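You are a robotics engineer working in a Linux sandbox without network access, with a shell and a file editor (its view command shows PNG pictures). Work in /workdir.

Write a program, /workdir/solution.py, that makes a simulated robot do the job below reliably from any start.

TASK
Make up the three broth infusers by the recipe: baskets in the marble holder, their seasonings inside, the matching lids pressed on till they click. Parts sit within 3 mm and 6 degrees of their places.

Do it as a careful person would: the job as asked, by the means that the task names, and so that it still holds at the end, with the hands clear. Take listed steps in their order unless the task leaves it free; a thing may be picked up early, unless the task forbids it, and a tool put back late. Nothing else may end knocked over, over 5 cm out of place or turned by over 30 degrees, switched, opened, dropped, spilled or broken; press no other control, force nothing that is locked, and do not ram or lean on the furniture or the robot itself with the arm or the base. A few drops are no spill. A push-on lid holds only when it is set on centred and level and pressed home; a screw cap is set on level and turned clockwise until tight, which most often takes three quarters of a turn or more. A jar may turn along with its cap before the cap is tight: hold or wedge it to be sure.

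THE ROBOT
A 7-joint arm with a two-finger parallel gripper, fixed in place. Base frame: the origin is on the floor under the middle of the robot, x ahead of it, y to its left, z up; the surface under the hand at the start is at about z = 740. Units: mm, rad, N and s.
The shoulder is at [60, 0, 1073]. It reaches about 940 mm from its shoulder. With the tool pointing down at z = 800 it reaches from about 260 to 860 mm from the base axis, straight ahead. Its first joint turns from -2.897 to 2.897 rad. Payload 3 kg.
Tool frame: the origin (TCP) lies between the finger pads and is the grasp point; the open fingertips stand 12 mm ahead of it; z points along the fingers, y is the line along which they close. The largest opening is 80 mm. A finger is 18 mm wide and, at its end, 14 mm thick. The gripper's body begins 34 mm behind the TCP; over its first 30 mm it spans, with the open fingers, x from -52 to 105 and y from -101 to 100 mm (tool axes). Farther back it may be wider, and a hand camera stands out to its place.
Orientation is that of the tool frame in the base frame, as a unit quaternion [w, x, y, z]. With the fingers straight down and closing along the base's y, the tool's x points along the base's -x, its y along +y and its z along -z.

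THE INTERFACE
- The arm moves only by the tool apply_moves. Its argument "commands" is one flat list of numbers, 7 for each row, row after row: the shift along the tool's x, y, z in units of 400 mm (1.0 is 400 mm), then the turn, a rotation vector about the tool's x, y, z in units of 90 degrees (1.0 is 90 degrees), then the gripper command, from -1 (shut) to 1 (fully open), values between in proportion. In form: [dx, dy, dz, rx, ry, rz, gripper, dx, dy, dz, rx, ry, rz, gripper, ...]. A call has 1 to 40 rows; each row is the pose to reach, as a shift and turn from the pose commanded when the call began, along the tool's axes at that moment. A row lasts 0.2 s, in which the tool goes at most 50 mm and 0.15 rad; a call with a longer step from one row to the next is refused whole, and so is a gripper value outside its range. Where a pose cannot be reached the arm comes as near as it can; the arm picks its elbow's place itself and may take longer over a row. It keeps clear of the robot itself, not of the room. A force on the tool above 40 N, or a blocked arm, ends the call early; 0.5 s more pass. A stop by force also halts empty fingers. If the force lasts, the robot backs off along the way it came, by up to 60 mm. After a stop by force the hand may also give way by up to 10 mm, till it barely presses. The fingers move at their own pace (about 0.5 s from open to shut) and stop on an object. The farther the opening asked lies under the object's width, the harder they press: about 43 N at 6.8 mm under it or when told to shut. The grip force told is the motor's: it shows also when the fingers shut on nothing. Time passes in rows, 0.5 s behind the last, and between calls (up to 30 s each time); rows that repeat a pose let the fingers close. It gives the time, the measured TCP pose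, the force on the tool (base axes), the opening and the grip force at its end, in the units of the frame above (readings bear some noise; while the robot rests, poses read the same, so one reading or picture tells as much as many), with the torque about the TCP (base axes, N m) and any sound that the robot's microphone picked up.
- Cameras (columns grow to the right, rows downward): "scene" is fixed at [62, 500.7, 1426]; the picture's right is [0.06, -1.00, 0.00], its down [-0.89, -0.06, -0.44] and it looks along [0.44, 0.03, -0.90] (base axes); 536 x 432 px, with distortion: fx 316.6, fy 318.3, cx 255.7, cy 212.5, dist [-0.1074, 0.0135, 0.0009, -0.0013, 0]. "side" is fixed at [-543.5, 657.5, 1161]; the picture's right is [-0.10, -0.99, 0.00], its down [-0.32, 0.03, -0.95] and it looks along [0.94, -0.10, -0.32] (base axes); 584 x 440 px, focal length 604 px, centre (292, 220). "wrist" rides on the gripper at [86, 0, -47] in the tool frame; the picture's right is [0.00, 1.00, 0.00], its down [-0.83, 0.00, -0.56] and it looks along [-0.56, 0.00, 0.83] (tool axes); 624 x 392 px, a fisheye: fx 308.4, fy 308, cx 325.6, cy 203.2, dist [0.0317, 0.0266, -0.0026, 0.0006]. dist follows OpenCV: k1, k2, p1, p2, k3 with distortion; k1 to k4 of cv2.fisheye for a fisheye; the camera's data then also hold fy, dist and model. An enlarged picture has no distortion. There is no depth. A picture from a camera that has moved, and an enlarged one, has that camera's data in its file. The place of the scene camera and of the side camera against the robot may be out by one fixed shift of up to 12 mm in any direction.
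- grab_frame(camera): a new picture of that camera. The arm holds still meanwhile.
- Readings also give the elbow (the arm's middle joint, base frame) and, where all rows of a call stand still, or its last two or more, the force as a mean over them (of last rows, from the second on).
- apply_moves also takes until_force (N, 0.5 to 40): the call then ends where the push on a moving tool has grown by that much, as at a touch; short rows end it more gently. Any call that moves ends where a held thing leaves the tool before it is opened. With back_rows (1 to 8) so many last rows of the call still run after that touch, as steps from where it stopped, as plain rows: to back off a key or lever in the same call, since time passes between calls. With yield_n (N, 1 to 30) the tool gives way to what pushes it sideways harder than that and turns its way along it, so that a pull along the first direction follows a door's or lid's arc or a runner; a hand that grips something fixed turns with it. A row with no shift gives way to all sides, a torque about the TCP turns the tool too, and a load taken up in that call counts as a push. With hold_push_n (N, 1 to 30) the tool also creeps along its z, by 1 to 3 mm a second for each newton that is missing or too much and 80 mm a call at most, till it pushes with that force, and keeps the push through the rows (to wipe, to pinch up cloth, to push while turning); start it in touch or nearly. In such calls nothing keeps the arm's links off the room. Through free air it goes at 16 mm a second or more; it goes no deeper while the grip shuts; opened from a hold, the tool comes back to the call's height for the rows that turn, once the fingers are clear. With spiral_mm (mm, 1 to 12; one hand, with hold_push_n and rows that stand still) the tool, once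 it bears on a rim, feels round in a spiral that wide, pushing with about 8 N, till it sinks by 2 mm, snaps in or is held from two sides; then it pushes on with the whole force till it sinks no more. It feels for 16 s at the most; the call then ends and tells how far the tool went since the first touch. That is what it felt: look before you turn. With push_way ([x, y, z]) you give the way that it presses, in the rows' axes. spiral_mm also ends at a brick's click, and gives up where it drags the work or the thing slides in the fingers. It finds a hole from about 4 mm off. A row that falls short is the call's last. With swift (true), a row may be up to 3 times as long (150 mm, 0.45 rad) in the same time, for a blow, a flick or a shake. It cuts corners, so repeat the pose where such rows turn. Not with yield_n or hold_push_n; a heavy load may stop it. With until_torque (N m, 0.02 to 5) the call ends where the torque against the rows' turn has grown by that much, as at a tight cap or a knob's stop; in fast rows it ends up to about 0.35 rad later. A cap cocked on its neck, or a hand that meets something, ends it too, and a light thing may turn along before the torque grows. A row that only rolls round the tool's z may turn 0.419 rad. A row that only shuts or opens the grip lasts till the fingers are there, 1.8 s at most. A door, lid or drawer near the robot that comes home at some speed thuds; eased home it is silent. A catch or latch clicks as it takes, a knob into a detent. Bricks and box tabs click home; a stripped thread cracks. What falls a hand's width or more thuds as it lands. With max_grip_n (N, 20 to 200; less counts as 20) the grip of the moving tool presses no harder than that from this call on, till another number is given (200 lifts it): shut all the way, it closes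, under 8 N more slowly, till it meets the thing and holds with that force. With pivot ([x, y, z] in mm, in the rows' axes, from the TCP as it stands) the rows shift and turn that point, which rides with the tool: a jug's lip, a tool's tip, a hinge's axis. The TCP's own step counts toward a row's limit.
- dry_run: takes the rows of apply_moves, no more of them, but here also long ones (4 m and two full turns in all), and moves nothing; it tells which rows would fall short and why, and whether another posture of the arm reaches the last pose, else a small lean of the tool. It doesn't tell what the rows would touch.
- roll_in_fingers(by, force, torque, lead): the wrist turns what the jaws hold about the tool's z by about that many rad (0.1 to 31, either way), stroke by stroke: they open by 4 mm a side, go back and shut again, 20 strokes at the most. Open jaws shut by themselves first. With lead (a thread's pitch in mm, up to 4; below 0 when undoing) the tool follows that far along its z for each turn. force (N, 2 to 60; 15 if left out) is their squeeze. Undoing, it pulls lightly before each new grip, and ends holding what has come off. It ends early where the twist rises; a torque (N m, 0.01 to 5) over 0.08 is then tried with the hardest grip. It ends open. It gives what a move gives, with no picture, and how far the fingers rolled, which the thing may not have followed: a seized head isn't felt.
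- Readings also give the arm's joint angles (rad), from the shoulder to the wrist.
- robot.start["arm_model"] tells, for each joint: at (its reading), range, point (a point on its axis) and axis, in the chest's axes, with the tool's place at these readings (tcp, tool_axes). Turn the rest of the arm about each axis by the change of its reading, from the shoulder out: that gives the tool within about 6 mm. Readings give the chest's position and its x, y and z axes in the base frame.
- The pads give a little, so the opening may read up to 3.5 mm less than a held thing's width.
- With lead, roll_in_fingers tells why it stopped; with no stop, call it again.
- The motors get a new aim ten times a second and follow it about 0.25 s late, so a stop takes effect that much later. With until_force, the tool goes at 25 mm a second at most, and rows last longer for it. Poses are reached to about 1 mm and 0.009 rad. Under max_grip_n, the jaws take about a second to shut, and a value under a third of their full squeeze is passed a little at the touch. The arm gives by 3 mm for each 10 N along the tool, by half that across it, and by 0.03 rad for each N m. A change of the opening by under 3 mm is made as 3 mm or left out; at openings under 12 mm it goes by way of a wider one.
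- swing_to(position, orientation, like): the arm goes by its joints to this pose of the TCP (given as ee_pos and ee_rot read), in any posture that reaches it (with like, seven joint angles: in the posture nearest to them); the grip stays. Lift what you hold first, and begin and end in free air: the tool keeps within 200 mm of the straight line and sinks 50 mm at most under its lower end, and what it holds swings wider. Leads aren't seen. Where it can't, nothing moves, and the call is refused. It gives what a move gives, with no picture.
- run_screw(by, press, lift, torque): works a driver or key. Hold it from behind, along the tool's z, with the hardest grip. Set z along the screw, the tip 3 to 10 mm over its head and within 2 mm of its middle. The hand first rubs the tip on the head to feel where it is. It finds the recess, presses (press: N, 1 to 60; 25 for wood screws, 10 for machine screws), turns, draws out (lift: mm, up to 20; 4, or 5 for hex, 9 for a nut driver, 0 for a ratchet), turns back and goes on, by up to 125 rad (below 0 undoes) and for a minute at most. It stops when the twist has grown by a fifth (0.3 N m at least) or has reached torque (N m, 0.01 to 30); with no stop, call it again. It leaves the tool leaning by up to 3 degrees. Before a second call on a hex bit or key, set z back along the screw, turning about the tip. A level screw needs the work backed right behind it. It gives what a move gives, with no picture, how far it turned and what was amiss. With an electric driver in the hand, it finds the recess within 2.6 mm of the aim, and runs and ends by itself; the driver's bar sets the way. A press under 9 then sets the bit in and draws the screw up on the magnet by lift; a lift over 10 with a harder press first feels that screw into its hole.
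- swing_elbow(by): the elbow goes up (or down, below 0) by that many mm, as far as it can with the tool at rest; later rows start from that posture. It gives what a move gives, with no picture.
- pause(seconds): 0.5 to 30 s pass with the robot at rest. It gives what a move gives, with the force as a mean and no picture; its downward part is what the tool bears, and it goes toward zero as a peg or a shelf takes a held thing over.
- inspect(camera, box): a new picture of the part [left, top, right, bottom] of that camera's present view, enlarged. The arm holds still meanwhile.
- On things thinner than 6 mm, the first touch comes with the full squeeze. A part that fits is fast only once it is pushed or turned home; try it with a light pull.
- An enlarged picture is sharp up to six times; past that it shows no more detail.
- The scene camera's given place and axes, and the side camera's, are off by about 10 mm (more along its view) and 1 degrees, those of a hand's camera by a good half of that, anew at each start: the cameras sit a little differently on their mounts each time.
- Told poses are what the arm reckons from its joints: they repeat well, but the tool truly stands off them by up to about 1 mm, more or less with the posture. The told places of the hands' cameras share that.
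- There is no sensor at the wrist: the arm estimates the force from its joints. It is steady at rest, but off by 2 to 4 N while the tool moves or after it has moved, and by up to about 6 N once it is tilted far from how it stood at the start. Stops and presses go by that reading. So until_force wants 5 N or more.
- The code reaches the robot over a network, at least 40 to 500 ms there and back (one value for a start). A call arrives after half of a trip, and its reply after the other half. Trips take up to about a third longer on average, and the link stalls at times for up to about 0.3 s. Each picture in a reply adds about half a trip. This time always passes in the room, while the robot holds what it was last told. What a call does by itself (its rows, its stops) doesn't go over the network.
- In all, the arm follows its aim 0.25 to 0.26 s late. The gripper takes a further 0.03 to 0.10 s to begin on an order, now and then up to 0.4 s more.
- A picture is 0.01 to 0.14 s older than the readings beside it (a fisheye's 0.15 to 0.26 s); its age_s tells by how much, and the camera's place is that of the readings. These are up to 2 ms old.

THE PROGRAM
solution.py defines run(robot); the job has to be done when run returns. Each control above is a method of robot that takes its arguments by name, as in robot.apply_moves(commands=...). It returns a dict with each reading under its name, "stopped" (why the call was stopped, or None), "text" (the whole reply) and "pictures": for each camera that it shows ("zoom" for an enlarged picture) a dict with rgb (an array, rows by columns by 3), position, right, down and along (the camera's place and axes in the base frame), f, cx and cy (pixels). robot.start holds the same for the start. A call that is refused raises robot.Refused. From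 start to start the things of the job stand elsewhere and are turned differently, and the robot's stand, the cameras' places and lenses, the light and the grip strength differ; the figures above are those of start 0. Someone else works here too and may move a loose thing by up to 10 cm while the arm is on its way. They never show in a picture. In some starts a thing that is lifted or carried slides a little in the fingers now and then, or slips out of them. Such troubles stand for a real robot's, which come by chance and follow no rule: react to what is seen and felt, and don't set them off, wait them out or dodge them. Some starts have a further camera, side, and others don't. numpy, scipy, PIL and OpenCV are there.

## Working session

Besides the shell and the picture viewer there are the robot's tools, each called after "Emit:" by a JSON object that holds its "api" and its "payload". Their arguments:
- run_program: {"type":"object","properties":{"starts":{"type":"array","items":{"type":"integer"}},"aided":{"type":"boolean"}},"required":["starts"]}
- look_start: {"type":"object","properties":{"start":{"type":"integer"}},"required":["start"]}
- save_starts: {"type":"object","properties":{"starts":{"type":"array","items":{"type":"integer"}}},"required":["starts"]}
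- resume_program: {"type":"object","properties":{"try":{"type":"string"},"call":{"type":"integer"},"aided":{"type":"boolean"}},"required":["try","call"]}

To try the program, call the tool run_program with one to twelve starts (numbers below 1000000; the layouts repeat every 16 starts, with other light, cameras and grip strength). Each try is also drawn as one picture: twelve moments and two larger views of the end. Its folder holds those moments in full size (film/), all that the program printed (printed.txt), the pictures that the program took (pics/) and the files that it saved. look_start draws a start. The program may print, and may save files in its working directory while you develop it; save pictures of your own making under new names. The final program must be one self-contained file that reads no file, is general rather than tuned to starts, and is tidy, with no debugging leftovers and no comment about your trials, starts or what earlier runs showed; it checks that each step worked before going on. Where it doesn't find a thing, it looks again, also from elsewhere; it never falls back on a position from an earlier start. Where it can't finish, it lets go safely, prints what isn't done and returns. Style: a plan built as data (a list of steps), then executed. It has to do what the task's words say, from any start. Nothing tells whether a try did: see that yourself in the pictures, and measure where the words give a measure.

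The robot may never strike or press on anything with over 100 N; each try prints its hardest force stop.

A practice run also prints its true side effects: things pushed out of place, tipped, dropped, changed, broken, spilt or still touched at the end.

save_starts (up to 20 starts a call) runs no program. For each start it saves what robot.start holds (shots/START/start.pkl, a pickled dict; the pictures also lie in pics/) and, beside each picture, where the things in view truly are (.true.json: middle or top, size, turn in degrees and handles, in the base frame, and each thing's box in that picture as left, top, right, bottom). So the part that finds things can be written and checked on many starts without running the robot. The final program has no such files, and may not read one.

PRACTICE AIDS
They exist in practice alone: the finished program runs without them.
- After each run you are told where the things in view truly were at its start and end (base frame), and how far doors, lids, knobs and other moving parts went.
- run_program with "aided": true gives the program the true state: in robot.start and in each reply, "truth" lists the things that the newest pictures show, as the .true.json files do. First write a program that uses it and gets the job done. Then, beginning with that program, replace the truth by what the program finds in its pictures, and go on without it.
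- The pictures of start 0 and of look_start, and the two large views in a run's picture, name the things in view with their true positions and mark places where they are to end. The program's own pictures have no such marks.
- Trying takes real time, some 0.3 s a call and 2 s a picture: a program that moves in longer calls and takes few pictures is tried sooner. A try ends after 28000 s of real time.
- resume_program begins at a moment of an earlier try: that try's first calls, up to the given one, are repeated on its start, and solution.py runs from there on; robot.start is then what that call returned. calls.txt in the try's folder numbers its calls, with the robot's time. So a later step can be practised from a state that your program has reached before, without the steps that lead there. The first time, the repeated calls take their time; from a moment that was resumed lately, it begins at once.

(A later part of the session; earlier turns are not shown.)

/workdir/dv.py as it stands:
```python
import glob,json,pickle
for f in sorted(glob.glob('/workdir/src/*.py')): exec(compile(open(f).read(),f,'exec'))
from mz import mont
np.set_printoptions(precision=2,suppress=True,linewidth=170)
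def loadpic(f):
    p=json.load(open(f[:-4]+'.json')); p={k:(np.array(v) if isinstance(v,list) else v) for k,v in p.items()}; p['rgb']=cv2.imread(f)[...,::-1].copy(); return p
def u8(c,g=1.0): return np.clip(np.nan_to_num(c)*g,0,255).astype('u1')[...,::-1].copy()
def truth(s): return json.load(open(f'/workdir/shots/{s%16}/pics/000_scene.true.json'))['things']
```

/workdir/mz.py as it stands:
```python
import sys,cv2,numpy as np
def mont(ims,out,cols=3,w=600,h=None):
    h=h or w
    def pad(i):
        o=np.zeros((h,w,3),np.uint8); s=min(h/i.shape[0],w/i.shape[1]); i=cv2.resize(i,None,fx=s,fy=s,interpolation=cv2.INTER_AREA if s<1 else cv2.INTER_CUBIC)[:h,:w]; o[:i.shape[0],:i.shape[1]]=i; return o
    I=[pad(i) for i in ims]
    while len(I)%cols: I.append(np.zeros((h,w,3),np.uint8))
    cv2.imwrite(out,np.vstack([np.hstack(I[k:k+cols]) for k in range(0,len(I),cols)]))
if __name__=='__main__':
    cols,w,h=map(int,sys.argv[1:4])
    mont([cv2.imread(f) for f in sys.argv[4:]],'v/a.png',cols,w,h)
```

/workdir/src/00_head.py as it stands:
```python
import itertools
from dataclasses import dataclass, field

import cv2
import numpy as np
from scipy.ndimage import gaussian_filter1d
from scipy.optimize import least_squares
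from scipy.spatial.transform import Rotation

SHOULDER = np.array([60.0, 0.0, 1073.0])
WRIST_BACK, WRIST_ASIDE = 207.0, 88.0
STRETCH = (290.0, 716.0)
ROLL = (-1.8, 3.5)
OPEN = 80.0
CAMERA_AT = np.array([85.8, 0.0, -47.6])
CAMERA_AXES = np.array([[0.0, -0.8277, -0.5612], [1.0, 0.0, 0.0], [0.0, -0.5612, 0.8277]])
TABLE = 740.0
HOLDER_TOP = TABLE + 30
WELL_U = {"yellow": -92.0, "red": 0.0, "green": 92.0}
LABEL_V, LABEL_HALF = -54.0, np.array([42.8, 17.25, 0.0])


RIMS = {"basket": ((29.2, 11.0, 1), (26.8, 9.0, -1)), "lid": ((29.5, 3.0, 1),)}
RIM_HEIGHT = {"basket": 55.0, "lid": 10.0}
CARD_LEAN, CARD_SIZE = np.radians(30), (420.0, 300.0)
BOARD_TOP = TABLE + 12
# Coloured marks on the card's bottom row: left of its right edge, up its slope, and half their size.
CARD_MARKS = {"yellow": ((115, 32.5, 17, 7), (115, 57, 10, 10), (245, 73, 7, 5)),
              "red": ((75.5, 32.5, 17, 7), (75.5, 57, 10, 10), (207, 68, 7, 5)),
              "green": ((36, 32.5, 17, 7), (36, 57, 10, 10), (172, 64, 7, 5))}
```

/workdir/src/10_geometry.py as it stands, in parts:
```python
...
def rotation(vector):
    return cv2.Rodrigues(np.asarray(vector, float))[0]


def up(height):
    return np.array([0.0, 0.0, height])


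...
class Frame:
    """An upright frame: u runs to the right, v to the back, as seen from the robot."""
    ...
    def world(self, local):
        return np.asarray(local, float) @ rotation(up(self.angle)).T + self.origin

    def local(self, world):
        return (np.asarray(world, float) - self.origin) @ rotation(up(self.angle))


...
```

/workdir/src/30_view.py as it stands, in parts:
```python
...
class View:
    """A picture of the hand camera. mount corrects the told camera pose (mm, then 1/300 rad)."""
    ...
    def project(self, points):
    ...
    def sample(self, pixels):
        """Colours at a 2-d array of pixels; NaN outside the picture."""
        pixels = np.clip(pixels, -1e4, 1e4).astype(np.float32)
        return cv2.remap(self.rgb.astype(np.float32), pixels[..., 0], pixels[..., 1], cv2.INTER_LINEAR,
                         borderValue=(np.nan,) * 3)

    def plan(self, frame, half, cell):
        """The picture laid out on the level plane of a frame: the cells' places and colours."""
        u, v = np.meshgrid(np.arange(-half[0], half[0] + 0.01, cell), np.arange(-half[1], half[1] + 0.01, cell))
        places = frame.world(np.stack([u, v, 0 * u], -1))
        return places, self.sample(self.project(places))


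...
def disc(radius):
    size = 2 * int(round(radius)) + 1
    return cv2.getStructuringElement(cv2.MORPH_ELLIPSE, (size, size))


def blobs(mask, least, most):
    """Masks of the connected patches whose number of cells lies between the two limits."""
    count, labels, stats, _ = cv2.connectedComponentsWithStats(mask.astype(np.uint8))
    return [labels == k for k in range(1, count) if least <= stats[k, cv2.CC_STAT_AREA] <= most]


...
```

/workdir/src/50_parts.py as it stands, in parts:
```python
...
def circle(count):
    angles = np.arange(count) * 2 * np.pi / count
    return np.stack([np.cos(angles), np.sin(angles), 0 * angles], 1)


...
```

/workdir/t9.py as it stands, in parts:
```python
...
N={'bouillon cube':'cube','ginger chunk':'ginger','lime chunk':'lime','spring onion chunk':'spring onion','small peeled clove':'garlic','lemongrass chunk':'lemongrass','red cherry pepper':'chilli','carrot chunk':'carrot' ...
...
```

```bash
cd /workdir && cat >> src/00_head.py <<'E'
# Shape, size and shade (log of red/green, of blue/green and of lightness, all against the marble).
SEASONINGS = {
    "cube": ("block", (15, 15, 15), (0.33, -0.67, -0.9)),
    "ginger": ("log", (21, 16, 15), (0.16, -0.27, -0.4)),
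    "lime": ("block", (18, 18, 14), (-0.28, -1.12, -1.06)),
    "spring onion": ("log", (22, 16, 15), (-0.5, -0.6, -1.0)),
    "garlic": ("egg", (24, 17, 15), (0.02, -0.08, 0.0)),
    "lemongrass": ("log", (22, 16, 15), (0.02, -0.38, -0.15)),
    "chilli": ("egg", (22, 18, 17), (1.35, -0.18, -1.15)),
    "carrot": ("drum", (20, 20, 15), (0.7, -1.08, -0.75)),
    "mushroom": ("egg", (21, 21, 15), (0.33, -0.23, -1.29)),
    "shallot": ("egg", (24, 16, 16), (0.61, 0.52, -0.75)),
}
GROUNDS = {"board": (-0.03, 0.07, -1.25), "table": (-0.15, -0.08, -0.4), "shadow": (-0.14, -0.07, -1.0),
           "marble": (0.0, 0.0, -0.2), "print": (0.0, -0.03, -0.75)}
ROUND_ABOUT = {"block": ([0], [1], [2]), "log": ([0], [1, 2]), "drum": ([0, 1], [2]), "egg": ([0, 1, 2],)}
E
cat > src/60_seasonings.py <<'E'
# ---------------------------------------------------------------- seasonings

def shades(colours, white):
    logs = np.log((colours + 4) / (white + 4))
    return np.stack([logs[..., 0] - logs[..., 1], logs[..., 2] - logs[..., 1], logs.mean(-1)], -1)


def classify(colours, white):
    """For each cell the name of the seasoning or ground with the nearest shade; "" for none."""
    known = {**{kind: shade for kind, (_, _, shade) in SEASONINGS.items()}, **GROUNDS}
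    seen = shades(colours, white)
    spreads = [[*[0.05 + 0.2 * np.hypot(*shade[:2])] * 2, 0.45] for shade in known.values()]
    misses = np.stack([(((seen - shade) / spread) ** 2).sum(-1) for shade, spread in zip(known.values(), spreads)])
    return np.where(misses.min(0) < 9, np.array(list(known))[np.nan_to_num(misses).argmin(0)], "")


def surface(kind):
    """Points on a seasoning, about its middle."""
    shape, size, _ = SEASONINGS[kind]
    points = np.array([[*(np.cos(rise) * way[:2]), np.sin(rise)]
                       for rise in np.linspace(-1.5, 1.5, 12) for way in circle(24) @ rotation(up(0.01))])
    for axes in ROUND_ABOUT[shape]:
        points[:, axes] /= np.linalg.norm(points[:, axes], axis=1, keepdims=True)
    return points * size / 2


def spot_seasonings(view, white, middle, reach):
    """(kind, place at the height of the middle) of all patches with a seasoning's shade and size."""
    places, colours = view.plan(Frame(middle, 0.0), (reach + 20, reach + 20), 1.0)
    names = classify(cv2.GaussianBlur(colours, (0, 0), 0.8), white)
    radius = np.hypot(*np.mgrid[-20:21, -20:21])
    core, ring = radius <= 7.5, (radius >= 15) & (radius <= 20)
    found = []
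    for kind in SEASONINGS:
        score = cv2.filter2D((names == kind).astype(np.float32), -1, core / core.sum() - 1.5 * ring / ring.sum())
        found += [(kind, places[blob].mean(0)) for blob in blobs(score > 0.55, 3, 400)]
    return found


def fit_seasoning(view, white, kind, guess):
    """The middle and the heading that explain a seasoning's silhouette near the guess, or None."""
    places, colours = view.plan(Frame(guess, 0.0), (24, 24), 0.5)
    names = classify(cv2.GaussianBlur(colours, (0, 0), 1.0), white)
    mask = ~np.isin(names, [*GROUNDS, "garlic"]) | (names == kind)
    mask = cv2.morphologyEx(mask.astype(np.uint8), cv2.MORPH_CLOSE, disc(1))
    mask = cv2.morphologyEx(mask, cv2.MORPH_OPEN, disc(9 if kind == "garlic" else 4))
    blob = max(blobs(mask, 600, 3200), key=lambda blob: blob[38:59, 38:59].sum(), default=None)
    if blob is None or np.isnan(colours[cv2.dilate(blob.astype(np.uint8), disc(2)) > 0]).any():
        return None
    ways, sight = circle(24)[:, :2], guess - view.at
    extents = ((places[blob] - guess)[:, :2] @ ways.T).max(0)
    basis, points, fits = np.c_[ways, np.ones(len(ways))], surface(kind), []
    for heading in np.radians(np.arange(0, 180, 3)):
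        turned = points @ rotation(up(heading)).T
        shadow = turned[:, :2] - np.outer(turned[:, 2], sight[:2] / sight[2])
        values, miss = np.linalg.lstsq(basis, extents - (shadow @ ways.T).max(0), rcond=None)[:2]
        fits.append((np.sqrt(miss[0] / len(ways)), heading, *values))
    miss, heading, dx, dy, growth = min(fits)
    return (guess + [dx, dy, 0], heading,miss,growth) if miss < 2.0 and abs(growth) < 2.5 else None
E
cat > t12.py <<'E'
from dv import *
from t9 import N
import time,sys
cal=pickle.load(open('cal6.pkl','rb')); ims=[]; E={}
for s in (2,3,4,6,9,10):
    L={e['tag']:e for e in pickle.load(open(f'runs/006_start{s}/log.pkl','rb'))}; m,o,a=cal[s]; H=Frame(o,a)
    V={t:View(e['pic'],m) for t,e in L.items()}
    w=np.median([np.nanmedian(V[t].sample(V[t].project(H.world([[[u,v,0] for u in (-132,-46,46,132) for v in range(-28,40,4)]]))),(0,1)) for t in ('c0','c1','c2','c3','c4','c5')],0)
    T=[t for t in truth(s) if t['name'] in N]; mid=np.r_[np.mean([t['centre'] for t in T],0)[:2],760]
    for tag in ('bd','bdz','bn','bnz'):
        v=V[tag]; t0=time.time(); S=spot_seasonings(v,w,mid,140); n=0; extra=[]
        for k,p in S:
            r=fit_seasoning(v,w,k,np.r_[p[:2],752+SEASONINGS[k][1][2]/2])
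            t=min([t for t in T if N[t['name']]==k],key=lambda t:np.linalg.norm(t['centre']-p))
            if np.linalg.norm(t['centre']-p)>10: extra.append((k,H.local(p).round().tolist(),r is not None)); continue
            if r is None: extra.append((k,'nofit')); continue
            n+=1; per=90 if SEASONINGS[k][0]=='block' else 180
            E.setdefault((tag,k),[]).append([*(r[0]-t['centre'])[:2],(np.degrees(r[1])-t['yaw']+per/2)%per-per/2,r[2],r[3]])
        print(s,tag,n,extra,round(time.time()-t0,1))
for k in SEASONINGS:
    print(k.ljust(12),' | '.join('%d xy%.1f a%4.0f m%.1f g%4.1f'%(len(x),np.hypot(x[:,0],x[:,1]).max(),abs(x[:,2]).max(),x[:,3].max(),x[:,4].mean()) for tag in ('bd','bdz','bn','bnz') for x in [np.array(E.get((tag,k),[[9,9,9,9,9]]))]))
E
python t12.py
```

```text
2 bd 11 [('spring onion', 'nofit'), ('garlic', [-204.0, -17.0, -10.0], False), ('garlic', [-219.0, -73.0, -10.0], False), ('garlic', [-230.0, -131.0, -10.0], True), ('garlic', [-236.0, -10.0, -10.0], True), ('garlic', [-244.0, -188.0, -10.0], True), ('garlic', [-251.0, -67.0, -10.0], True), ('garlic', [-262.0, -124.0, -10.0], False), ('garlic', [-261.0, -5.0, -10.0], False), ('garlic', [-274.0, -181.0, -10.0], True), ('garlic', [-290.0, -118.0, -10.0], True), ('garlic', [-294.0, 2.0, -10.0], True), ('garlic', [-305.0, -175.0, -10.0], True), ('garlic', [-318.0, -112.0, -10.0], True), ('garlic', [-319.0, 7.0, -10.0], False), ('garlic', [-329.0, -170.0, -10.0], True), ('garlic', [-330.0, -50.0, -10.0], False), ('garlic', [-338.0, -48.0, -10.0], False), ('garlic', [-354.0, 15.0, -10.0], True), ('garlic', [-348.0, -106.0, -10.0], False), ('garlic', [-363.0, -163.0, -10.0], False), ('garlic', [-371.0, -161.0, -10.0], False), ('garlic', [-381.0, -100.0, -10.0], False), ('garlic', [-391.0,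 -157.0, -10.0], True)] 0.4
2 bdz 12 [('garlic', [-205.0, -17.0, -10.0], False), ('garlic', [-219.0, -74.0, -10.0], False), ('garlic', [-230.0, -131.0, -10.0], True), ('garlic', [-236.0, -10.0, -10.0], True), ('garlic', [-247.0, -187.0, -10.0], True), ('garlic', [-249.0, -67.0, -10.0], True), ('garlic', [-261.0, -124.0, -10.0], False), ('garlic', [-261.0, -5.0, -10.0], False), ('garlic', [-267.0, -4.0, -10.0], False), ('garlic', [-272.0, -182.0, -10.0], False), ('garlic', [-292.0, -118.0, -10.0], True), ('garlic', [-294.0, 2.0, -10.0], True), ('garlic', [-305.0, -175.0, -10.0], False), ('garlic', [-313.0, -173.0, -10.0], False), ('garlic', [-317.0, -113.0, -10.0], True), ('garlic', [-318.0, 7.0, -10.0], False), ('garlic', [-324.0, 8.0, -10.0], False), ('garlic', [-329.0, -170.0, -10.0], True), ('garlic', [-337.0, -48.0, -10.0], False), ('garlic', [-343.0, -107.0, -10.0], False), ('garlic', [-348.0, -106.0, -10.0], False), ('garlic', [-354.0, 15.0, -10.0], True), ('garlic', [-364.0, -162.0, -10.0], False), ('garlic', [-367.0, -42.0, -10.0], False), ('garlic', [-380.0, -99.0, -10.0], False), ('garlic', [-389.0, -157.0, -10.0], True)] 0.4
2 bn 12 [('garlic', [-200.0, -22.0, -10.0], False), ('garlic', [-215.0, -78.0, -10.0], False), ('garlic', [-226.0, -135.0, -10.0], True), ('garlic', [-232.0, -15.0, -10.0], True), ('garlic', [-240.0, -192.0, -10.0], False), ('garlic', [-246.0, -72.0, -10.0], True), ('garlic', [-257.0, -129.0, -10.0], False), ('garlic', [-256.0, -10.0, -10.0], False), ('garlic', [-270.0, -186.0, -10.0], True), ('garlic', [-286.0, -123.0, -10.0], True), ('garlic', [-289.0, -3.0, -10.0], True), ('garlic', [-301.0, -179.0, -10.0], True), ('garlic', [-307.0, -59.0, -10.0], False), ('garlic', [-313.0, -117.0, -10.0], True), ('garlic', [-314.0, 2.0, -10.0], False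), ('garlic', [-320.0, -115.0, -10.0], True), ('garlic', [-324.0, -174.0, -10.0], True), ('garlic', [-335.0, -53.0, -10.0], False), ('garlic', [-344.0, -110.0, -10.0], False), ('garlic', [-348.0, 10.0, -10.0], False), ('garlic', [-360.0, -47.0, -10.0], False), ('garlic', [-358.0, -167.0, -10.0], False), ('garlic', [-367.0, -165.0, -10.0], True), ('garlic', [-375.0, -104.0, -10.0], False), ('garlic', [-386.0, -161.0, -10.0], True)] 0.4
2 bnz 12 [('garlic', [-203.0, -21.0, -10.0], False), ('garlic', [-216.0, -78.0, -10.0], False), ('garlic', [-227.0, -135.0, -10.0], True), ('garlic', [-233.0, -15.0, -10.0], False), ('garlic', [-251.0, -189.0, -10.0], True), ('garlic', [-246.0, -71.0, -10.0], True), ('garlic', [-258.0, -128.0, -10.0], False), ('garlic', [-262.0, -8.0, -10.0], False), ('garlic', [-277.0, -64.0, -10.0], False), ('garlic', [-290.0, -2.0, -10.0], False), ('garlic', [-289.0, -122.0, -10.0], True), ('garlic', [-313.0, -177.0, -10.0], False), ('garlic', [-301.0, -60.0, -10.0], True), ('garlic', [-308.0, -58.0, -10.0], False), ('garlic', [-314.0, -117.0, -10.0], True), ('garlic', [-319.0, 4.0, -10.0], False), ('garlic', [-336.0, -52.0, -10.0], False), ('garlic', [-344.0, -110.0, -10.0], False), ('garlic', [-349.0, 10.0, -10.0], False), ('garlic', [-374.0, -164.0, -10.0], False), ('garlic', [-362.0, -47.0, -10.0], False), ('garlic', [-375.0, -104.0, -10.0], False)] 0.4
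3 bd 12 [('cube', [-79.0, -47.0, -10.0], False), ('garlic', [-216.0, -195.0, -10.0], True), ('garlic', [-242.0, -192.0, -10.0], True), ('garlic', [-248.0, -191.0, -10.0], False), ('garlic', [-205.0, -137.0, -10.0], True), ('garlic', [-276.0, -188.0, -10.0], True), ('garlic', [-237.0, -133.0, -10.0], False), ('garlic', [-298.0, -185.0, -10.0], False), ('garlic', [-201.0, -78.0, -10.0], True), ('garlic', [-262.0, -130.0, -10.0], True), ('garlic', [-334.0, -182.0, -10.0], True), ('garlic', [-233.0, -75.0, -10.0], False), ('garlic', [-356.0, -179.0, -10.0], True), ('garlic', [-191.0, -21.0, -10.0], False), ('garlic', [-294.0, -127.0, -10.0], True), ('garlic', [-322.0, -124.0, -10.0], False), ('garlic', [-223.0, -17.0, -10.0], False), ('garlic', [-249.0, -14.0, -10.0], False), ('garlic', [-358.0, -120.0, -10.0], False), ('garlic', [-321.0, -65.0, -10.0], True), ('garlic', [-282.0, -11.0, -10.0], False), ('garlic', [-306.0, -8.0, -10.0], False), ('garlic', [-342.0, -4.0, -10.0], False)] 0.4
3 bdz 12 [('garlic', [-216.0, -195.0, -10.0], False), ('garlic', [-242.0, -192.0, -10.0], True), ('garlic', [-205.0, -137.0, -10.0], False), ('garlic', [-275.0, -188.0, -10.0], True), ('garlic', [-237.0, -134.0, -10.0], False), ('garlic', [-299.0, -186.0, -10.0], False), ('garlic', [-199.0, -79.0, -10.0], False), ('garlic', [-268.0, -130.0, -10.0], True), ('garlic', [-349.0, -180.0, -10.0], True), ('garlic', [-235.0, -74.0, -10.0], False), ('garlic', [-191.0, -21.0, -10.0], False), ('garlic', [-293.0, -127.0, -10.0], True), ('garlic', [-222.0, -17.0, -10.0], False), ('garlic', [-248.0, -14.0, -10.0], False), ('garlic', [-358.0, -120.0, -10.0], False), ('garlic', [-320.0, -65.0, -10.0], True), ('garlic', [-281.0, -11.0, -10.0], False), ('garlic', [-351.0, -62.0, -10.0], False), ('garlic', [-308.0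, -8.0, -10.0], False), ('garlic', [-342.0, -4.0, -10.0], False)] 0.4
3 bn 12 [('garlic', [-210.0, -199.0, -10.0], True), ('garlic', [-239.0, -196.0, -10.0], True), ('garlic', [-201.0, -142.0, -10.0], True), ('garlic', [-271.0, -193.0, -10.0], False), ('garlic', [-232.0, -138.0, -10.0], True), ('garlic', [-295.0, -190.0, -10.0], False), ('garlic', [-196.0, -84.0, -10.0], False), ('garlic', [-262.0, -135.0, -10.0], False), ('garlic', [-327.0, -186.0, -10.0], False), ('garlic', [-226.0, -80.0, -10.0], False), ('garlic', [-352.0, -183.0, -10.0], False), ('garlic', [-187.0, -26.0, -10.0], False), ('garlic', [-291.0, -132.0, -10.0], False), ('garlic', [-257.0, -77.0, -10.0], False), ('garlic', [-320.0, -129.0, -10.0], False), ('garlic', [-219.0, -23.0, -10.0], True), ('garlic', [-285.0, -74.0, -10.0], False), ('garlic', [-351.0, -125.0, -10.0], False), ('garlic', [-247.0, -20.0, -10.0], False), ('garlic', [-318.0, -70.0, -10.0], True), ('garlic', [-276.0, -16.0, -10.0], False), ('garlic', [-342.0, -67.0, -10.0], True), ('garlic', [-303.0, -13.0, -10.0], False), ('garlic', [-336.0, -9.0, -10.0], False)] 0.4
3 bnz 12 [('garlic', [-211.0, -199.0, -10.0], False), ('garlic', [-238.0, -196.0, -10.0], True), ('garlic', [-245.0, -195.0, -10.0], False), ('garlic', [-202.0, -142.0, -10.0], False), ('garlic', [-272.0, -192.0, -10.0], True), ('garlic', [-233.0, -138.0, -10.0], False), ('garlic', [-295.0, -190.0, -10.0], True), ('garlic', [-196.0, -84.0, -10.0], False), ('garlic', [-265.0, -134.0, -10.0], True), ('garlic', [-345.0, -184.0, -10.0], False), ('garlic', [-232.0, -79.0, -10.0], False), ('garlic', [-188.0, -26.0, -10.0], False), ('garlic', [-289.0, -132.0, -10.0], True), ('garlic', [-315.0, -129.0, -10.0], False), ('garlic', [-321.0, -128.0, -10.0], False), ('garlic', [-220.0,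 -22.0, -10.0], False), ('garlic', [-245.0, -19.0, -10.0], False), ('garlic', [-353.0, -125.0, -10.0], False), ('garlic', [-250.0, -19.0, -10.0], False), ('garlic', [-317.0, -70.0, -10.0], False), ('garlic', [-277.0, -16.0, -10.0], False), ('garlic', [-346.0, -67.0, -10.0], False), ('garlic', [-303.0, -13.0, -10.0], False), ('garlic', [-309.0, -12.0, -10.0], False), ('garlic', [-338.0, -9.0, -10.0], False), ('carrot', [-125.0, -41.0, -10.0], False)] 0.4
4 bd 12 [('garlic', [-239.0, -169.0, -10.0], False), ('garlic', [-217.0, -114.0, -10.0], True), ('garlic', [-288.0, -161.0, -10.0], False), ('garlic', [-248.0, -108.0, -10.0], True), ('garlic', [-209.0, -56.0, -10.0], True), ('garlic', [-313.0, -156.0, -10.0], True), ('garlic', [-276.0, -103.0, -10.0], True), ('garlic', [-236.0, -51.0, -10.0], True), ('garlic', [-363.0, -148.0, -10.0], False), ('garlic', [-195.0, 1.0, -10.0], True), ('garlic', [-305.0, -98.0, -10.0], False), ('garlic', [-267.0, -46.0, -10.0], False), ('garlic', [-226.0, 7.0, -10.0], True), ('garlic', [-334.0, -94.0, -10.0], True), ('garlic', [-293.0, -41.0, -10.0], False), ('garlic', [-300.0, -40.0, -10.0], True), ('garlic', [-251.0, 11.0, -10.0], False), ('garlic', [-366.0, -88.0, -10.0], False), ('garlic', [-258.0, 12.0, -10.0], False), ('garlic', [-327.0, -35.0, -10.0], True), ('garlic', [-283.0, 17.0, -10.0], True), ('garlic', [-354.0, -30.0, -10.0], False), ('garlic', [-312.0, 22.0, -10.0], False), ('garlic', [-343.0, 27.0, -10.0], True), ('garlic', [-262.0, 158.0, -10.0], False)] 0.4
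4 bdz 12 [('garlic', [-238.0, -170.0, -10.0], False), ('garlic', [-216.0, -114.0, -10.0], True), ('garlic', [-300.0, -159.0, -10.0], True), ('garlic', [-247.0, -109.0, -10.0], False), ('garlic', [-206.0, -56.0, -10.0], False), ('garlic', [-277.0, -103.0, -10.0], True), ('garlic', [-237.0, -51.0, -10.0], False), ('garlic', [-362.0, -148.0, -10.0], False), ('garlic', [-195.0, 1.0, -10.0], False), ('garlic', [-303.0, -99.0, -10.0], True), ('garlic', [-309.0, -98.0, -10.0], False), ('garlic', [-268.0, -45.0, -10.0], True), ('garlic', [-225.0, 7.0, -10.0], False), ('garlic', [-333.0, -94.0, -10.0], False), ('garlic', [-292.0, -41.0, -10.0], False), ('garlic', [-255.0, 12.0, -10.0], False), ('garlic', [-366.0, -89.0, -10.0], False), ('garlic', [-326.0, -35.0, -10.0], False), ('garlic', [-283.0, 17.0, -10.0], False), ('garlic', [-355.0, -31.0, -10.0], False), ('garlic', [-312.0, 22.0, -10.0], False), ('garlic', [-344.0, 27.0, -10.0], False)] 0.4
4 bn 12 [('garlic', [-223.0, -176.0, -10.0], False), ('garlic', [-251.0, -171.0, -10.0], True), ('garlic', [-258.0, -170.0, -10.0], False), ('garlic', [-212.0, -119.0, -10.0], False), ('garlic', [-285.0, -165.0, -10.0], True), ('garlic', [-243.0, -113.0, -10.0], False), ('garlic', [-203.0, -61.0, -10.0], False), ('garlic', [-308.0, -161.0, -10.0], True), ('garlic', [-272.0, -108.0, -10.0], False), ('garlic', [-234.0, -56.0, -10.0], False), ('garlic', [-344.0, -155.0, -10.0], False), ('garlic', [-190.0, -4.0, -10.0], False), ('garlic', [-300.0, -104.0, -10.0], False), ('garlic', [-306.0, -103.0, -10.0], False), ('garlic', [-370.0, -151.0, -10.0], True), ('garlic', [-222.0, 1.0, -10.0], False), ('garlic', [-331.0, -98.0, -10.0], False), ('garlic', [-247.0, 6.0, -10.0], False), ('garlic', [-362.0, -93.0, -10.0], False), ('garlic', [-322.0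, -41.0, -10.0], True), ('garlic', [-280.0, 11.0, -10.0], False), ('garlic', [-350.0, -36.0, -10.0], False), ('garlic', [-305.0, 15.0, -10.0], False), ('garlic', [-338.0, 21.0, -10.0], False)] 0.4
4 bnz 12 [('cube', [-97.0, -36.0, -10.0], False), ('cube', [-103.0, -37.0, -10.0], False), ('garlic', [-235.0, -174.0, -10.0], False), ('garlic', [-213.0, -119.0, -10.0], True), ('garlic', [-297.0, -163.0, -10.0], False), ('garlic', [-243.0, -113.0, -10.0], False), ('garlic', [-204.0, -61.0, -10.0], False), ('garlic', [-274.0, -108.0, -10.0], True), ('garlic', [-234.0, -56.0, -10.0], False), ('garlic', [-359.0, -153.0, -10.0], False), ('garlic', [-193.0, -4.0, -10.0], False), ('garlic', [-301.0, -103.0, -10.0], False), ('garlic', [-265.0, -50.0, -10.0], False), ('garlic', [-222.0, 2.0, -10.0], False), ('garlic', [-331.0, -98.0, -10.0], False), ('garlic', [-291.0, -46.0, -10.0], False), ('garlic', [-252.0, 7.0, -10.0], False), ('garlic', [-361.0, -93.0, -10.0], False), ('garlic', [-326.0, -40.0, -10.0], False), ('garlic', [-280.0, 12.0, -10.0], False), ('garlic', [-350.0, -36.0, -10.0], False), ('garlic', [-311.0, 17.0, -10.0], False), ('garlic', [-339.0, 22.0, -10.0], False), ('carrot', [-93.0, -53.0, -10.0], False)] 0.4
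6 bd 12 [('cube', [-79.0, -48.0, -10.0], False), ('garlic', [-191.0, -184.0, -10.0], True), ('garlic', [-221.0, -184.0, -10.0], True), ('garlic', [-189.0, -126.0, -10.0], True), ('garlic', [-253.0, -183.0, -10.0], True), ('garlic', [-221.0, -125.0, -10.0], False), ('garlic', [-278.0, -183.0, -10.0], True), ('garlic', [-189.0, -67.0, -10.0], True), ('garlic', [-250.0, -125.0, -10.0], False), ('garlic', [-313.0, -182.0, -10.0], True), ('garlic', [-323.0, -182.0, -10.0], True), ('garlic', [-221.0, -67.0, -10.0], False), ('garlic', [-281.0, -124.0, -10.0], True), ('garlic', [-341.0, -182.0, -10.0], True), ('garlic', [-186.0, -9.0, -10.0], False), ('garlic', [-308.0, -124.0, -10.0], False), ('garlic', [-217.0, -8.0, -10.0], False), ('garlic', [-342.0, -124.0, -10.0], False), ('garlic', [-243.0, -8.0, -10.0], False), ('garlic', [-310.0, -65.0, -10.0], False), ('garlic', [-276.0, -7.0, -10.0], False), ('garlic', [-340.0, -65.0, -10.0], False), ('garlic', [-302.0, -7.0, -10.0], False), ('garlic', [-337.0, -6.0, -10.0], False), ('lemongrass', [-292.0, 104.0, -10.0], False), ('chilli', [-260.0, 130.0, -10.0], True)] 0.4
6 bdz 12 [('garlic', [-203.0, -184.0, -10.0], False), ('garlic', [-189.0, -126.0, -10.0], True), ('garlic', [-253.0, -183.0, -10.0], True), ('garlic', [-220.0, -125.0, -10.0], False), ('garlic', [-279.0, -183.0, -10.0], False), ('garlic', [-189.0, -67.0, -10.0], False), ('garlic', [-252.0, -125.0, -10.0], True), ('garlic', [-328.0, -182.0, -10.0], False), ('garlic', [-219.0, -67.0, -10.0], False), ('garlic', [-277.0, -124.0, -10.0], True), ('garlic', [-187.0, -9.0, -10.0], False), ('garlic', [-309.0, -124.0, -10.0], False), ('garlic', [-252.0, -66.0, -10.0], True), ('garlic', [-218.0, -8.0, -10.0], False), ('garlic', [-275.0, -66.0, -10.0], True), ('garlic', [-342.0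, -124.0, -10.0], False), ('garlic', [-247.0, -8.0, -10.0], False), ('garlic', [-310.0, -65.0, -10.0], False), ('garlic', [-276.0, -7.0, -10.0], False), ('garlic', [-339.0, -65.0, -10.0], False), ('garlic', [-305.0, -7.0, -10.0], False), ('garlic', [-337.0, -6.0, -10.0], False), ('lemongrass', [-291.0, 104.0, -10.0], False), ('chilli', [-260.0, 130.0, -10.0], True)] 0.4
6 bn 12 [('garlic', [-187.0, -189.0, -10.0], False), ('garlic', [-216.0, -188.0, -10.0], True), ('garlic', [-223.0, -188.0, -10.0], False), ('garlic', [-184.0, -131.0, -10.0], False), ('garlic', [-250.0, -188.0, -10.0], False), ('garlic', [-217.0, -130.0, -10.0], False), ('garlic', [-185.0, -72.0, -10.0], False), ('garlic', [-248.0, -130.0, -10.0], True), ('garlic', [-309.0, -186.0, -10.0], False), ('garlic', [-219.0, -72.0, -10.0], False), ('garlic', [-274.0, -129.0, -10.0], True), ('garlic', [-340.0, -186.0, -10.0], False), ('garlic', [-181.0, -14.0, -10.0], False), ('garlic', [-299.0, -129.0, -10.0], False), ('garlic', [-305.0, -128.0, -10.0], False), ('garlic', [-214.0, -14.0, -10.0], True), ('garlic', [-338.0, -128.0, -10.0], False), ('garlic', [-239.0, -13.0, -10.0], False), ('garlic', [-306.0, -70.0, -10.0], False), ('garlic', [-273.0, -12.0, -10.0], False), ('garlic', [-298.0, -12.0, -10.0], False), ('garlic', [-333.0, -11.0, -10.0], False), ('lemongrass', [-296.0, 115.0, -10.0], False), ('mushroom', [-263.0, 106.0, -10.0], False)] 0.4
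6 bnz 12 [('cube', [-101.0, -41.0, -10.0], False), ('spring onion', [-236.0, 99.0, -10.0], False), ('garlic', [-200.0, -188.0, -10.0], True), ('garlic', [-186.0, -130.0, -10.0], True), ('garlic', [-250.0, -188.0, -10.0], False), ('garlic', [-274.0, -187.0, -10.0], True), ('garlic', [-217.0, -130.0, -10.0], False), ('garlic', [-186.0, -72.0, -10.0], False), ('garlic', [-325.0, -186.0, -10.0], False), ('garlic', [-249.0, -129.0, -10.0], True), ('garlic', [-218.0, -72.0, -10.0], False), ('garlic', [-274.0, -129.0, -10.0], True), ('garlic', [-184.0, -14.0, -10.0], False), ('garlic', [-306.0, -128.0, -10.0], False), ('garlic', [-249.0, -71.0, -10.0], False), ('garlic', [-214.0, -13.0, -10.0], False), ('garlic', [-273.0, -70.0, -10.0], False), ('garlic', [-337.0, -128.0, -10.0], False), ('garlic', [-244.0, -13.0, -10.0], False), ('garlic', [-308.0, -70.0, -10.0], False), ('garlic', [-273.0, -12.0, -10.0], True), ('garlic', [-335.0, -69.0, -10.0], False), ('garlic', [-304.0, -11.0, -10.0], False), ('garlic', [-333.0, -11.0, -10.0], False), ('lemongrass', [-296.0, 115.0, -10.0], True), ('carrot', [-93.0, -58.0, -10.0], False), ('carrot', [-125.0, -41.0, -10.0], False), ('shallot', [-266.0, 107.0, -10.0], False)] 0.4
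9 bd 12 [('garlic', [-206.0, -195.0, -10.0], False), ('garlic', [-234.0, -194.0, -10.0], True), ('garlic', [-202.0, -136.0, -10.0], False), ('garlic', [-267.0, -194.0, -10.0], True), ('garlic', [-235.0, -136.0, -10.0], False), ('garlic', [-290.0, -194.0, -10.0], True), ('garlic', [-203.0, -78.0, -10.0], True), ('garlic', [-340.0, -193.0, -10.0], True), ('garlic', [-265.0, -136.0, -10.0], True), ('garlic', [-235.0, -78.0, -10.0], False), ('garlic', [-292.0, -135.0, -10.0], True), ('garlic', [-199.0, -19.0, -10.0], False), ('garlic', [-317.0, -135.0, -10.0], False), ('garlic', [-323.0, -136.0, -10.0], False), ('garlic', [-232.0, -19.0, -10.0], False), ('garlic', [-356.0, -135.0, -10.0], False), ('garlic', [-257.0, -19.0, -10.0], False), ('garlic', [-324.0, -77.0, -10.0], True), ('garlic', [-290.0, -19.0, -10.0], False), ('garlic', [-355.0, -76.0, -10.0], False), ('garlic', [-316.0, -18.0, -10.0], False), ('garlic', [-351.0, -18.0, -10.0], False), ('chilli', [-279.0, 137.0, -10.0], True)] 0.4
9 bdz 12 [('garlic', [-206.0, -195.0, -10.0], False), ('garlic', [-232.0, -194.0, -10.0], True), ('garlic', [-202.0, -136.0, -10.0], False), ('garlic', [-267.0, -194.0, -10.0], True), ('garlic', [-234.0, -136.0, -10.0], False), ('garlic', [-290.0, -194.0, -10.0], False), ('garlic', [-202.0, -78.0, -10.0], False), ('garlic', [-325.0, -194.0, -10.0], True), ('garlic', [-265.0, -136.0, -10.0], True), ('garlic', [-353.0, -193.0, -10.0], True), ('garlic', [-237.0, -78.0, -10.0], False), ('garlic', [-199.0, -20.0, -10.0], False), ('garlic', [-231.0, -20.0, -10.0], False), ('garlic', [-355.0, -135.0, -10.0], False), ('garlic', [-256.0, -19.0, -10.0], False), ('garlic', [-323.0, -77.0, -10.0], False), ('garlic', [-290.0, -19.0, -10.0], False), ('garlic', [-315.0, -18.0, -10.0], False), ('garlic',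 [-352.0, -18.0, -10.0], False), ('chilli', [-279.0, 138.0, -10.0], True)] 0.3
9 bn 11 [('cube', [-99.0, -39.0, -10.0], False), ('spring onion', 'nofit'), ('garlic', [-200.0, -199.0, -10.0], False), ('garlic', [-227.0, -199.0, -10.0], True), ('garlic', [-235.0, -198.0, -10.0], False), ('garlic', [-197.0, -141.0, -10.0], True), ('garlic', [-262.0, -198.0, -10.0], True), ('garlic', [-229.0, -141.0, -10.0], False), ('garlic', [-286.0, -198.0, -10.0], True), ('garlic', [-198.0, -83.0, -10.0], False), ('garlic', [-258.0, -140.0, -10.0], False), ('garlic', [-321.0, -198.0, -10.0], False), ('garlic', [-330.0, -198.0, -10.0], False), ('garlic', [-230.0, -83.0, -10.0], False), ('garlic', [-349.0, -198.0, -10.0], False), ('garlic', [-288.0, -140.0, -10.0], False), ('garlic', [-194.0, -25.0, -10.0], False), ('garlic', [-318.0, -140.0, -10.0], False), ('garlic', [-226.0, -25.0, -10.0], True), ('garlic', [-349.0, -140.0, -10.0], False), ('garlic', [-252.0, -24.0, -10.0], False), ('garlic', [-318.0, -82.0, -10.0], False), ('garlic', [-285.0, -24.0, -10.0], True), ('garlic', [-347.0, -82.0, -10.0], False), ('garlic', [-310.0, -24.0, -10.0], False), ('garlic', [-345.0, -23.0, -10.0], False)] 0.4
9 bnz 12 [('spring onion', [-261.0, 105.0, -10.0], False), ('garlic', [-222.0, -198.0, -10.0], False), ('garlic', [-236.0, -199.0, -10.0], False), ('garlic', [-198.0, -141.0, -10.0], False), ('garlic', [-263.0, -198.0, -10.0], False), ('garlic', [-230.0, -141.0, -10.0], False), ('garlic', [-286.0, -198.0, -10.0], True), ('garlic', [-199.0, -83.0, -10.0], False), ('garlic', [-320.0, -198.0, -10.0], False), ('garlic', [-286.0, -140.0, -10.0], True), ('garlic', [-196.0, -25.0, -10.0], False), ('garlic', [-319.0, -139.0, -10.0], False), ('garlic', [-228.0, -24.0, -10.0], False), ('garlic', [-350.0,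 -140.0, -10.0], False), ('garlic', [-256.0, -24.0, -10.0], False), ('garlic', [-319.0, -81.0, -10.0], False), ('garlic', [-286.0, -24.0, -10.0], True), ('garlic', [-349.0, -81.0, -10.0], False), ('garlic', [-312.0, -23.0, -10.0], False), ('garlic', [-317.0, -23.0, -10.0], False), ('garlic', [-347.0, -23.0, -10.0], False), ('carrot', [-124.0, -41.0, -10.0], False)] 0.4
10 bd 12 [('garlic', [-209.0, -196.0, -10.0], True), ('garlic', [-236.0, -198.0, -10.0], True), ('garlic', [-272.0, -200.0, -10.0], True), ('garlic', [-209.0, -137.0, -10.0], False), ('garlic', [-242.0, -139.0, -10.0], False), ('garlic', [-272.0, -142.0, -10.0], False), ('garlic', [-215.0, -79.0, -10.0], True), ('garlic', [-355.0, -205.0, -10.0], True), ('garlic', [-299.0, -143.0, -10.0], True), ('garlic', [-306.0, -144.0, -10.0], True), ('garlic', [-247.0, -81.0, -10.0], False), ('garlic', [-328.0, -146.0, -10.0], False), ('garlic', [-216.0, -21.0, -10.0], False), ('garlic', [-364.0, -148.0, -10.0], False), ('garlic', [-249.0, -23.0, -10.0], False), ('garlic', [-336.0, -87.0, -10.0], True), ('garlic', [-274.0, -24.0, -10.0], False), ('garlic', [-307.0, -26.0, -10.0], False), ('garlic', [-332.0, -28.0, -10.0], False), ('garlic', [-368.0, -30.0, -10.0], False), ('garlic', [-271.0, 115.0, -10.0], True)] 0.4
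10 bdz 12 [('garlic', [-219.0, -197.0, -10.0], False), ('garlic', [-271.0, -200.0, -10.0], True), ('garlic', [-210.0, -138.0, -10.0], True), ('garlic', [-241.0, -140.0, -10.0], False), ('garlic', [-272.0, -142.0, -10.0], True), ('garlic', [-214.0, -79.0, -10.0], False), ('garlic', [-353.0, -206.0, -10.0], False), ('garlic', [-298.0, -143.0, -10.0], True), ('garlic', [-246.0, -81.0, -10.0], False), ('garlic', [-329.0, -146.0, -10.0], False), ('garlic', [-217.0, -21.0, -10.0], False), ('garlic', [-277.0, -83.0, -10.0], True), ('garlic', [-363.0, -148.0, -10.0], False), ('garlic', [-301.0, -85.0, -10.0], True), ('garlic', [-248.0, -23.0, -10.0], False), ('garlic', [-308.0, -85.0, -10.0], False), ('garlic', [-336.0, -87.0, -10.0], False), ('garlic', [-277.0, -25.0, -10.0], False), ('garlic', [-344.0, -88.0, -10.0], True), ('garlic', [-364.0, -89.0, -10.0], False), ('garlic', [-306.0, -26.0, -10.0], False), ('garlic', [-335.0, -28.0, -10.0], False), ('garlic', [-368.0, -30.0, -10.0], False)] 0.4
10 bn 12 [('garlic', [-203.0, -200.0, -10.0], False), ('garlic', [-233.0, -202.0, -10.0], True), ('garlic', [-266.0, -204.0, -10.0], False), ('garlic', [-205.0, -142.0, -10.0], True), ('garlic', [-289.0, -206.0, -10.0], True), ('garlic', [-237.0, -144.0, -10.0], False), ('garlic', [-325.0, -208.0, -10.0], False), ('garlic', [-268.0, -146.0, -10.0], False), ('garlic', [-210.0, -84.0, -10.0], False), ('garlic', [-352.0, -210.0, -10.0], False), ('garlic', [-294.0, -148.0, -10.0], True), ('garlic', [-301.0, -148.0, -10.0], True), ('garlic', [-242.0, -86.0, -10.0], False), ('garlic', [-326.0, -150.0, -10.0], False), ('garlic', [-211.0, -25.0, -10.0], False), ('garlic', [-357.0, -152.0, -10.0], False), ('garlic', [-243.0, -27.0, -10.0], True), ('garlic', [-332.0, -92.0, -10.0], False), ('garlic',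 [-269.0, -29.0, -10.0], False), ('garlic', [-359.0, -93.0, -10.0], False), ('garlic', [-301.0, -31.0, -10.0], True), ('garlic', [-327.0, -33.0, -10.0], False), ('garlic', [-361.0, -35.0, -10.0], True), ('lemongrass', [-271.0, 111.0, -10.0], False)] 0.4
10 bnz 11 [('garlic', [-266.0, -204.0, -10.0], False), ('garlic', [-206.0, -142.0, -10.0], False), ('garlic', [-293.0, -206.0, -10.0], False), ('garlic', [-238.0, -144.0, -10.0], False), ('garlic', [-211.0, -84.0, -10.0], False), ('garlic', [-269.0, -146.0, -10.0], True), ('garlic', [-295.0, -148.0, -10.0], True), ('garlic', [-242.0, -86.0, -10.0], False), ('garlic', [-320.0, -149.0, -10.0], False), ('garlic', [-327.0, -150.0, -10.0], False), ('garlic', [-213.0, -25.0, -10.0], False), ('garlic', [-357.0, -152.0, -10.0], False), ('garlic', [-297.0, -89.0, -10.0], True), ('garlic', [-244.0, -27.0, -10.0], True), ('garlic', [-332.0, -91.0, -10.0], False), ('garlic', [-273.0, -29.0, -10.0], False), ('garlic', [-340.0, -92.0, -10.0], False), ('garlic', [-360.0, -93.0, -10.0], False), ('garlic', [-302.0, -31.0, -10.0], True), ('garlic', [-332.0, -33.0, -10.0], False), ('garlic', [-363.0, -35.0, -10.0], True)] 0.4
cube         18 xy3.0 a   4 m0.5 g 0.5 | 18 xy2.7 a   4 m0.5 g 0.2 | 18 xy3.2 a   6 m0.6 g 0.7 | 18 xy2.7 a   4 m0.4 g 0.1
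ginger       6 xy1.8 a   6 m1.1 g-0.2 | 6 xy1.7 a   6 m1.0 g-0.4 | 6 xy1.9 a  10 m0.7 g 0.1 | 6 xy1.5 a   6 m0.7 g-0.2
lime         6 xy2.6 a   4 m0.7 g-0.4 | 6 xy2.3 a   3 m0.6 g-0.6 | 6 xy3.9 a   8 m1.5 g-1.7 | 6 xy3.8 a   8 m1.4 g-2.0
spring onion 5 xy3.8 a  13 m0.9 g-1.7 | 6 xy3.5 a  11 m0.8 g-1.2 | 5 xy2.8 a   3 m0.7 g-1.1 | 5 xy2.6 a   3 m0.6 g-0.8
garlic       6 xy2.8 a   5 m0.3 g-1.1 | 6 xy2.6 a   5 m0.4 g-1.0 | 6 xy2.7 a   6 m0.3 g-1.0 | 6 xy2.8 a   2 m0.2 g-0.8
lemongrass   6 xy1.6 a   7 m0.8 g-0.3 | 6 xy1.6 a   4 m0.7 g-0.4 | 6 xy1.7 a   3 m0.5 g-0.3 | 6 xy1.8 a   3 m0.4 g-0.6
chilli       6 xy1.9 a  14 m0.5 g 1.3 | 6 xy1.6 a  11 m0.4 g 0.9 | 6 xy2.6 a   4 m0.5 g 1.8 | 6 xy2.1 a   5 m0.4 g 1.0
carrot       6 xy2.4 a  83 m0.3 g 1.6 | 6 xy1.7 a  83 m0.3 g 1.0 | 6 xy1.7 a  82 m0.4 g 1.9 | 6 xy2.1 a  82 m0.2 g 1.1
mushroom     6 xy2.7 a  79 m0.7 g 0.4 | 6 xy2.3 a  78 m0.7 g 0.7 | 6 xy2.9 a  57 m0.4 g 0.8 | 6 xy2.0 a  67 m0.4 g 0.9
shallot      6 xy2.5 a   3 m0.6 g 1.0 | 6 xy2.6 a   2 m0.7 g 0.7 | 6 xy2.4 a   7 m0.3 g 1.5 | 6 xy2.4 a   3 m0.3 g 0.8
```

```bash
cd /workdir && python - <<'E'
import re
s=open('src/60_seasonings.py').read()
old=s[s.index('    mask = ~np.isin(names, [*GROUNDS'):s.index('    blob = max(blobs(mask, 600')]
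new='''    around, counts = np.unique(np.r_[names[0], names[-1], names[:, 0], names[:, -1]], return_counts=True)
    own = PALE if kind == "garlic" else [kind]
    mask = ~np.isin(names, [*GROUNDS, *PALE, *around[counts > 60]]) | np.isin(names, own)
    if kind != "garlic":
        mask = cv2.morphologyEx(mask.astype(np.uint8), cv2.MORPH_CLOSE, disc(4))
    mask = cv2.morphologyEx(mask.astype(np.uint8), cv2.MORPH_OPEN, disc(15 if kind == "garlic" else 6))
'''
s=s.replace(old,new); open('src/60_seasonings.py','w').write(s)
s=open('src/00_head.py').read()
s=s.replace('ROUND_ABOUT =','PALE = ("garlic", "marble", "print")\nROUND_ABOUT ='); open('src/00_head.py','w').write(s)
s=open('t12.py').read()
s=s.replace("extra.append((k,H.local(p).round().tolist(),r is not None)); continue","extra+=[(k,H.local(p)[:2].round().tolist(),np.round(r[2:],1).tolist())] if r is not None else []; continue").replace("print(s,tag,n,extra,round(time.time()-t0,1))","(extra or n!=12) and print(s,tag,n,len(extra),str(extra)[:150],round(time.time()-t0,1))")
open('t12.py','w').write(s)
E
python t12.py
```

```text
2 bdz 12 12 [('garlic', [-230.0, -131.0], [0.9, -2.4]), ('garlic', [-247.0, -187.0], [1.2, -1.3]), ('garlic', [-249.0, -67.0], [1.1, -1.9]), ('garlic', [-261.0, - 0.4
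2 bnz 12 5 [('garlic', [-246.0, -71.0], [0.9, -2.4]), ('garlic', [-258.0, -128.0], [1.0, -0.9]), ('garlic', [-289.0, -122.0], [1.1, -2.5]), ('garlic', [-313.0, - 0.4
3 bdz 12 1 [('garlic', [-268.0, -130.0], [0.9, -2.4])] 0.4
3 bn 12 3 [('garlic', [-295.0, -190.0], [1.4, -0.7]), ('garlic', [-226.0, -80.0], [0.5, -1.7]), ('garlic', [-291.0, -132.0], [1.9, -0.1])] 0.4
3 bnz 12 8 [('garlic', [-238.0, -196.0], [1.1, -1.8]), ('garlic', [-272.0, -192.0], [1.1, -1.9]), ('garlic', [-295.0, -190.0], [1.3, -1.0]), ('garlic', [-265.0,  0.4
4 bd 12 2 [('garlic', [-276.0, -103.0], [1.4, -0.7]), ('garlic', [-305.0, -98.0], [1.3, -1.0])] 0.4
4 bdz 12 5 [('garlic', [-300.0, -159.0], [1.1, 0.7]), ('garlic', [-303.0, -99.0], [0.7, 1.1]), ('garlic', [-268.0, -45.0], [1.0, -1.6]), ('garlic', [-333.0, -94. 0.4
4 bn 12 1 [('garlic', [-280.0, 11.0], [1.1, -2.3])] 0.4
4 bnz 12 5 [('garlic', [-235.0, -174.0], [1.2, -0.4]), ('garlic', [-213.0, -119.0], [1.5, 1.4]), ('garlic', [-274.0, -108.0], [1.2, -2.2]), ('garlic', [-301.0, - 0.4
6 bd 12 6 [('garlic', [-221.0, -184.0], [1.3, -1.1]), ('garlic', [-250.0, -125.0], [0.9, -1.7]), ('garlic', [-313.0, -182.0], [1.1, -2.1]), ('garlic', [-323.0,  0.5
6 bdz 12 5 [('garlic', [-328.0, -182.0], [1.0, -0.3]), ('garlic', [-219.0, -67.0], [0.8, 1.2]), ('garlic', [-275.0, -66.0], [1.3, 1.8]), ('garlic', [-247.0, -8.0 0.4
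6 bnz 12 7 [('garlic', [-200.0, -188.0], [1.1, -0.4]), ('garlic', [-250.0, -188.0], [1.1, -2.3]), ('garlic', [-274.0, -187.0], [1.3, -0.9]), ('garlic', [-249.0,  0.5
9 bd 12 5 [('garlic', [-234.0, -194.0], [0.9, -2.1]), ('garlic', [-340.0, -193.0], [0.5, -0.6]), ('garlic', [-265.0, -136.0], [1.1, -2.4]), ('garlic', [-292.0,  0.4
9 bdz 12 5 [('garlic', [-206.0, -195.0], [1.7, -0.6]), ('garlic', [-232.0, -194.0], [0.8, -0.4]), ('garlic', [-202.0, -136.0], [0.6, -0.3]), ('garlic', [-234.0,  0.3
9 bnz 12 5 [('garlic', [-222.0, -198.0], [1.0, -0.2]), ('garlic', [-263.0, -198.0], [1.0, -2.3]), ('garlic', [-286.0, -198.0], [1.2, -0.8]), ('garlic', [-286.0,  0.4
10 bd 12 4 [('garlic', [-209.0, -137.0], [0.4, 0.3]), ('garlic', [-242.0, -139.0], [0.8, -1.7]), ('garlic', [-272.0, -142.0], [1.0, -2.4]), ('garlic', [-299.0, - 0.4
10 bdz 12 4 [('garlic', [-210.0, -138.0], [0.6, 0.1]), ('garlic', [-241.0, -140.0], [0.7, 0.3]), ('garlic', [-217.0, -21.0], [1.1, 1.6]), ('garlic', [-335.0, -28. 0.4
10 bn 12 1 [('garlic', [-301.0, -31.0], [1.1, -1.4])] 0.4
10 bnz 11 5 [('garlic', [-293.0, -206.0], [1.2, -1.4]), ('garlic', [-238.0, -144.0], [1.0, -2.5]), ('garlic', [-213.0, -25.0], [0.7, -0.7]), ('garlic', [-273.0, - 0.3
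cube         18 xy3.0 a   6 m0.6 g 0.5 | 18 xy2.8 a   5 m0.5 g 0.1 | 18 xy3.2 a   7 m0.6 g 0.6 | 18 xy2.7 a   5 m0.5 g-0.1
ginger       6 xy1.8 a   8 m1.0 g-0.2 | 6 xy1.7 a   6 m1.0 g-0.3 | 6 xy1.9 a   7 m0.7 g 0.1 | 6 xy1.5 a   6 m0.7 g-0.2
lime         6 xy2.7 a   4 m0.7 g-0.5 | 6 xy2.4 a   3 m0.6 g-0.6 | 6 xy3.9 a   5 m1.5 g-1.7 | 6 xy3.7 a   8 m1.4 g-2.0
spring onion 6 xy3.5 a   8 m0.9 g-1.6 | 6 xy2.4 a   8 m0.8 g-0.8 | 6 xy2.9 a   6 m0.7 g-1.2 | 5 xy2.6 a   3 m0.5 g-0.9
garlic       6 xy3.0 a   3 m0.3 g 0.7 | 6 xy2.6 a   3 m0.4 g-0.0 | 6 xy2.3 a   4 m0.3 g 0.7 | 6 xy2.6 a   3 m0.6 g-0.2
lemongrass   6 xy1.7 a   7 m0.8 g-0.3 | 6 xy1.6 a   5 m0.7 g-0.4 | 6 xy1.7 a   3 m0.5 g-0.4 | 6 xy1.8 a   3 m0.4 g-0.6
chilli       6 xy1.9 a  12 m0.5 g 1.3 | 6 xy1.6 a   8 m0.4 g 0.9 | 6 xy2.6 a   4 m0.5 g 1.8 | 6 xy2.1 a   5 m0.4 g 1.0
carrot       6 xy2.4 a  83 m0.3 g 1.6 | 6 xy1.7 a  83 m0.3 g 1.0 | 6 xy1.7 a  73 m0.4 g 1.9 | 6 xy2.1 a  88 m0.2 g 1.1
mushroom     6 xy2.6 a  87 m0.7 g 0.5 | 6 xy2.3 a  78 m0.7 g 0.8 | 6 xy2.9 a  66 m0.5 g 0.8 | 6 xy2.0 a  62 m0.4 g 0.9
shallot      6 xy2.5 a   5 m0.6 g 1.0 | 6 xy2.6 a   2 m0.6 g 0.7 | 6 xy2.5 a   7 m0.3 g 1.5 | 6 xy2.4 a   4 m0.3 g 0.8
```

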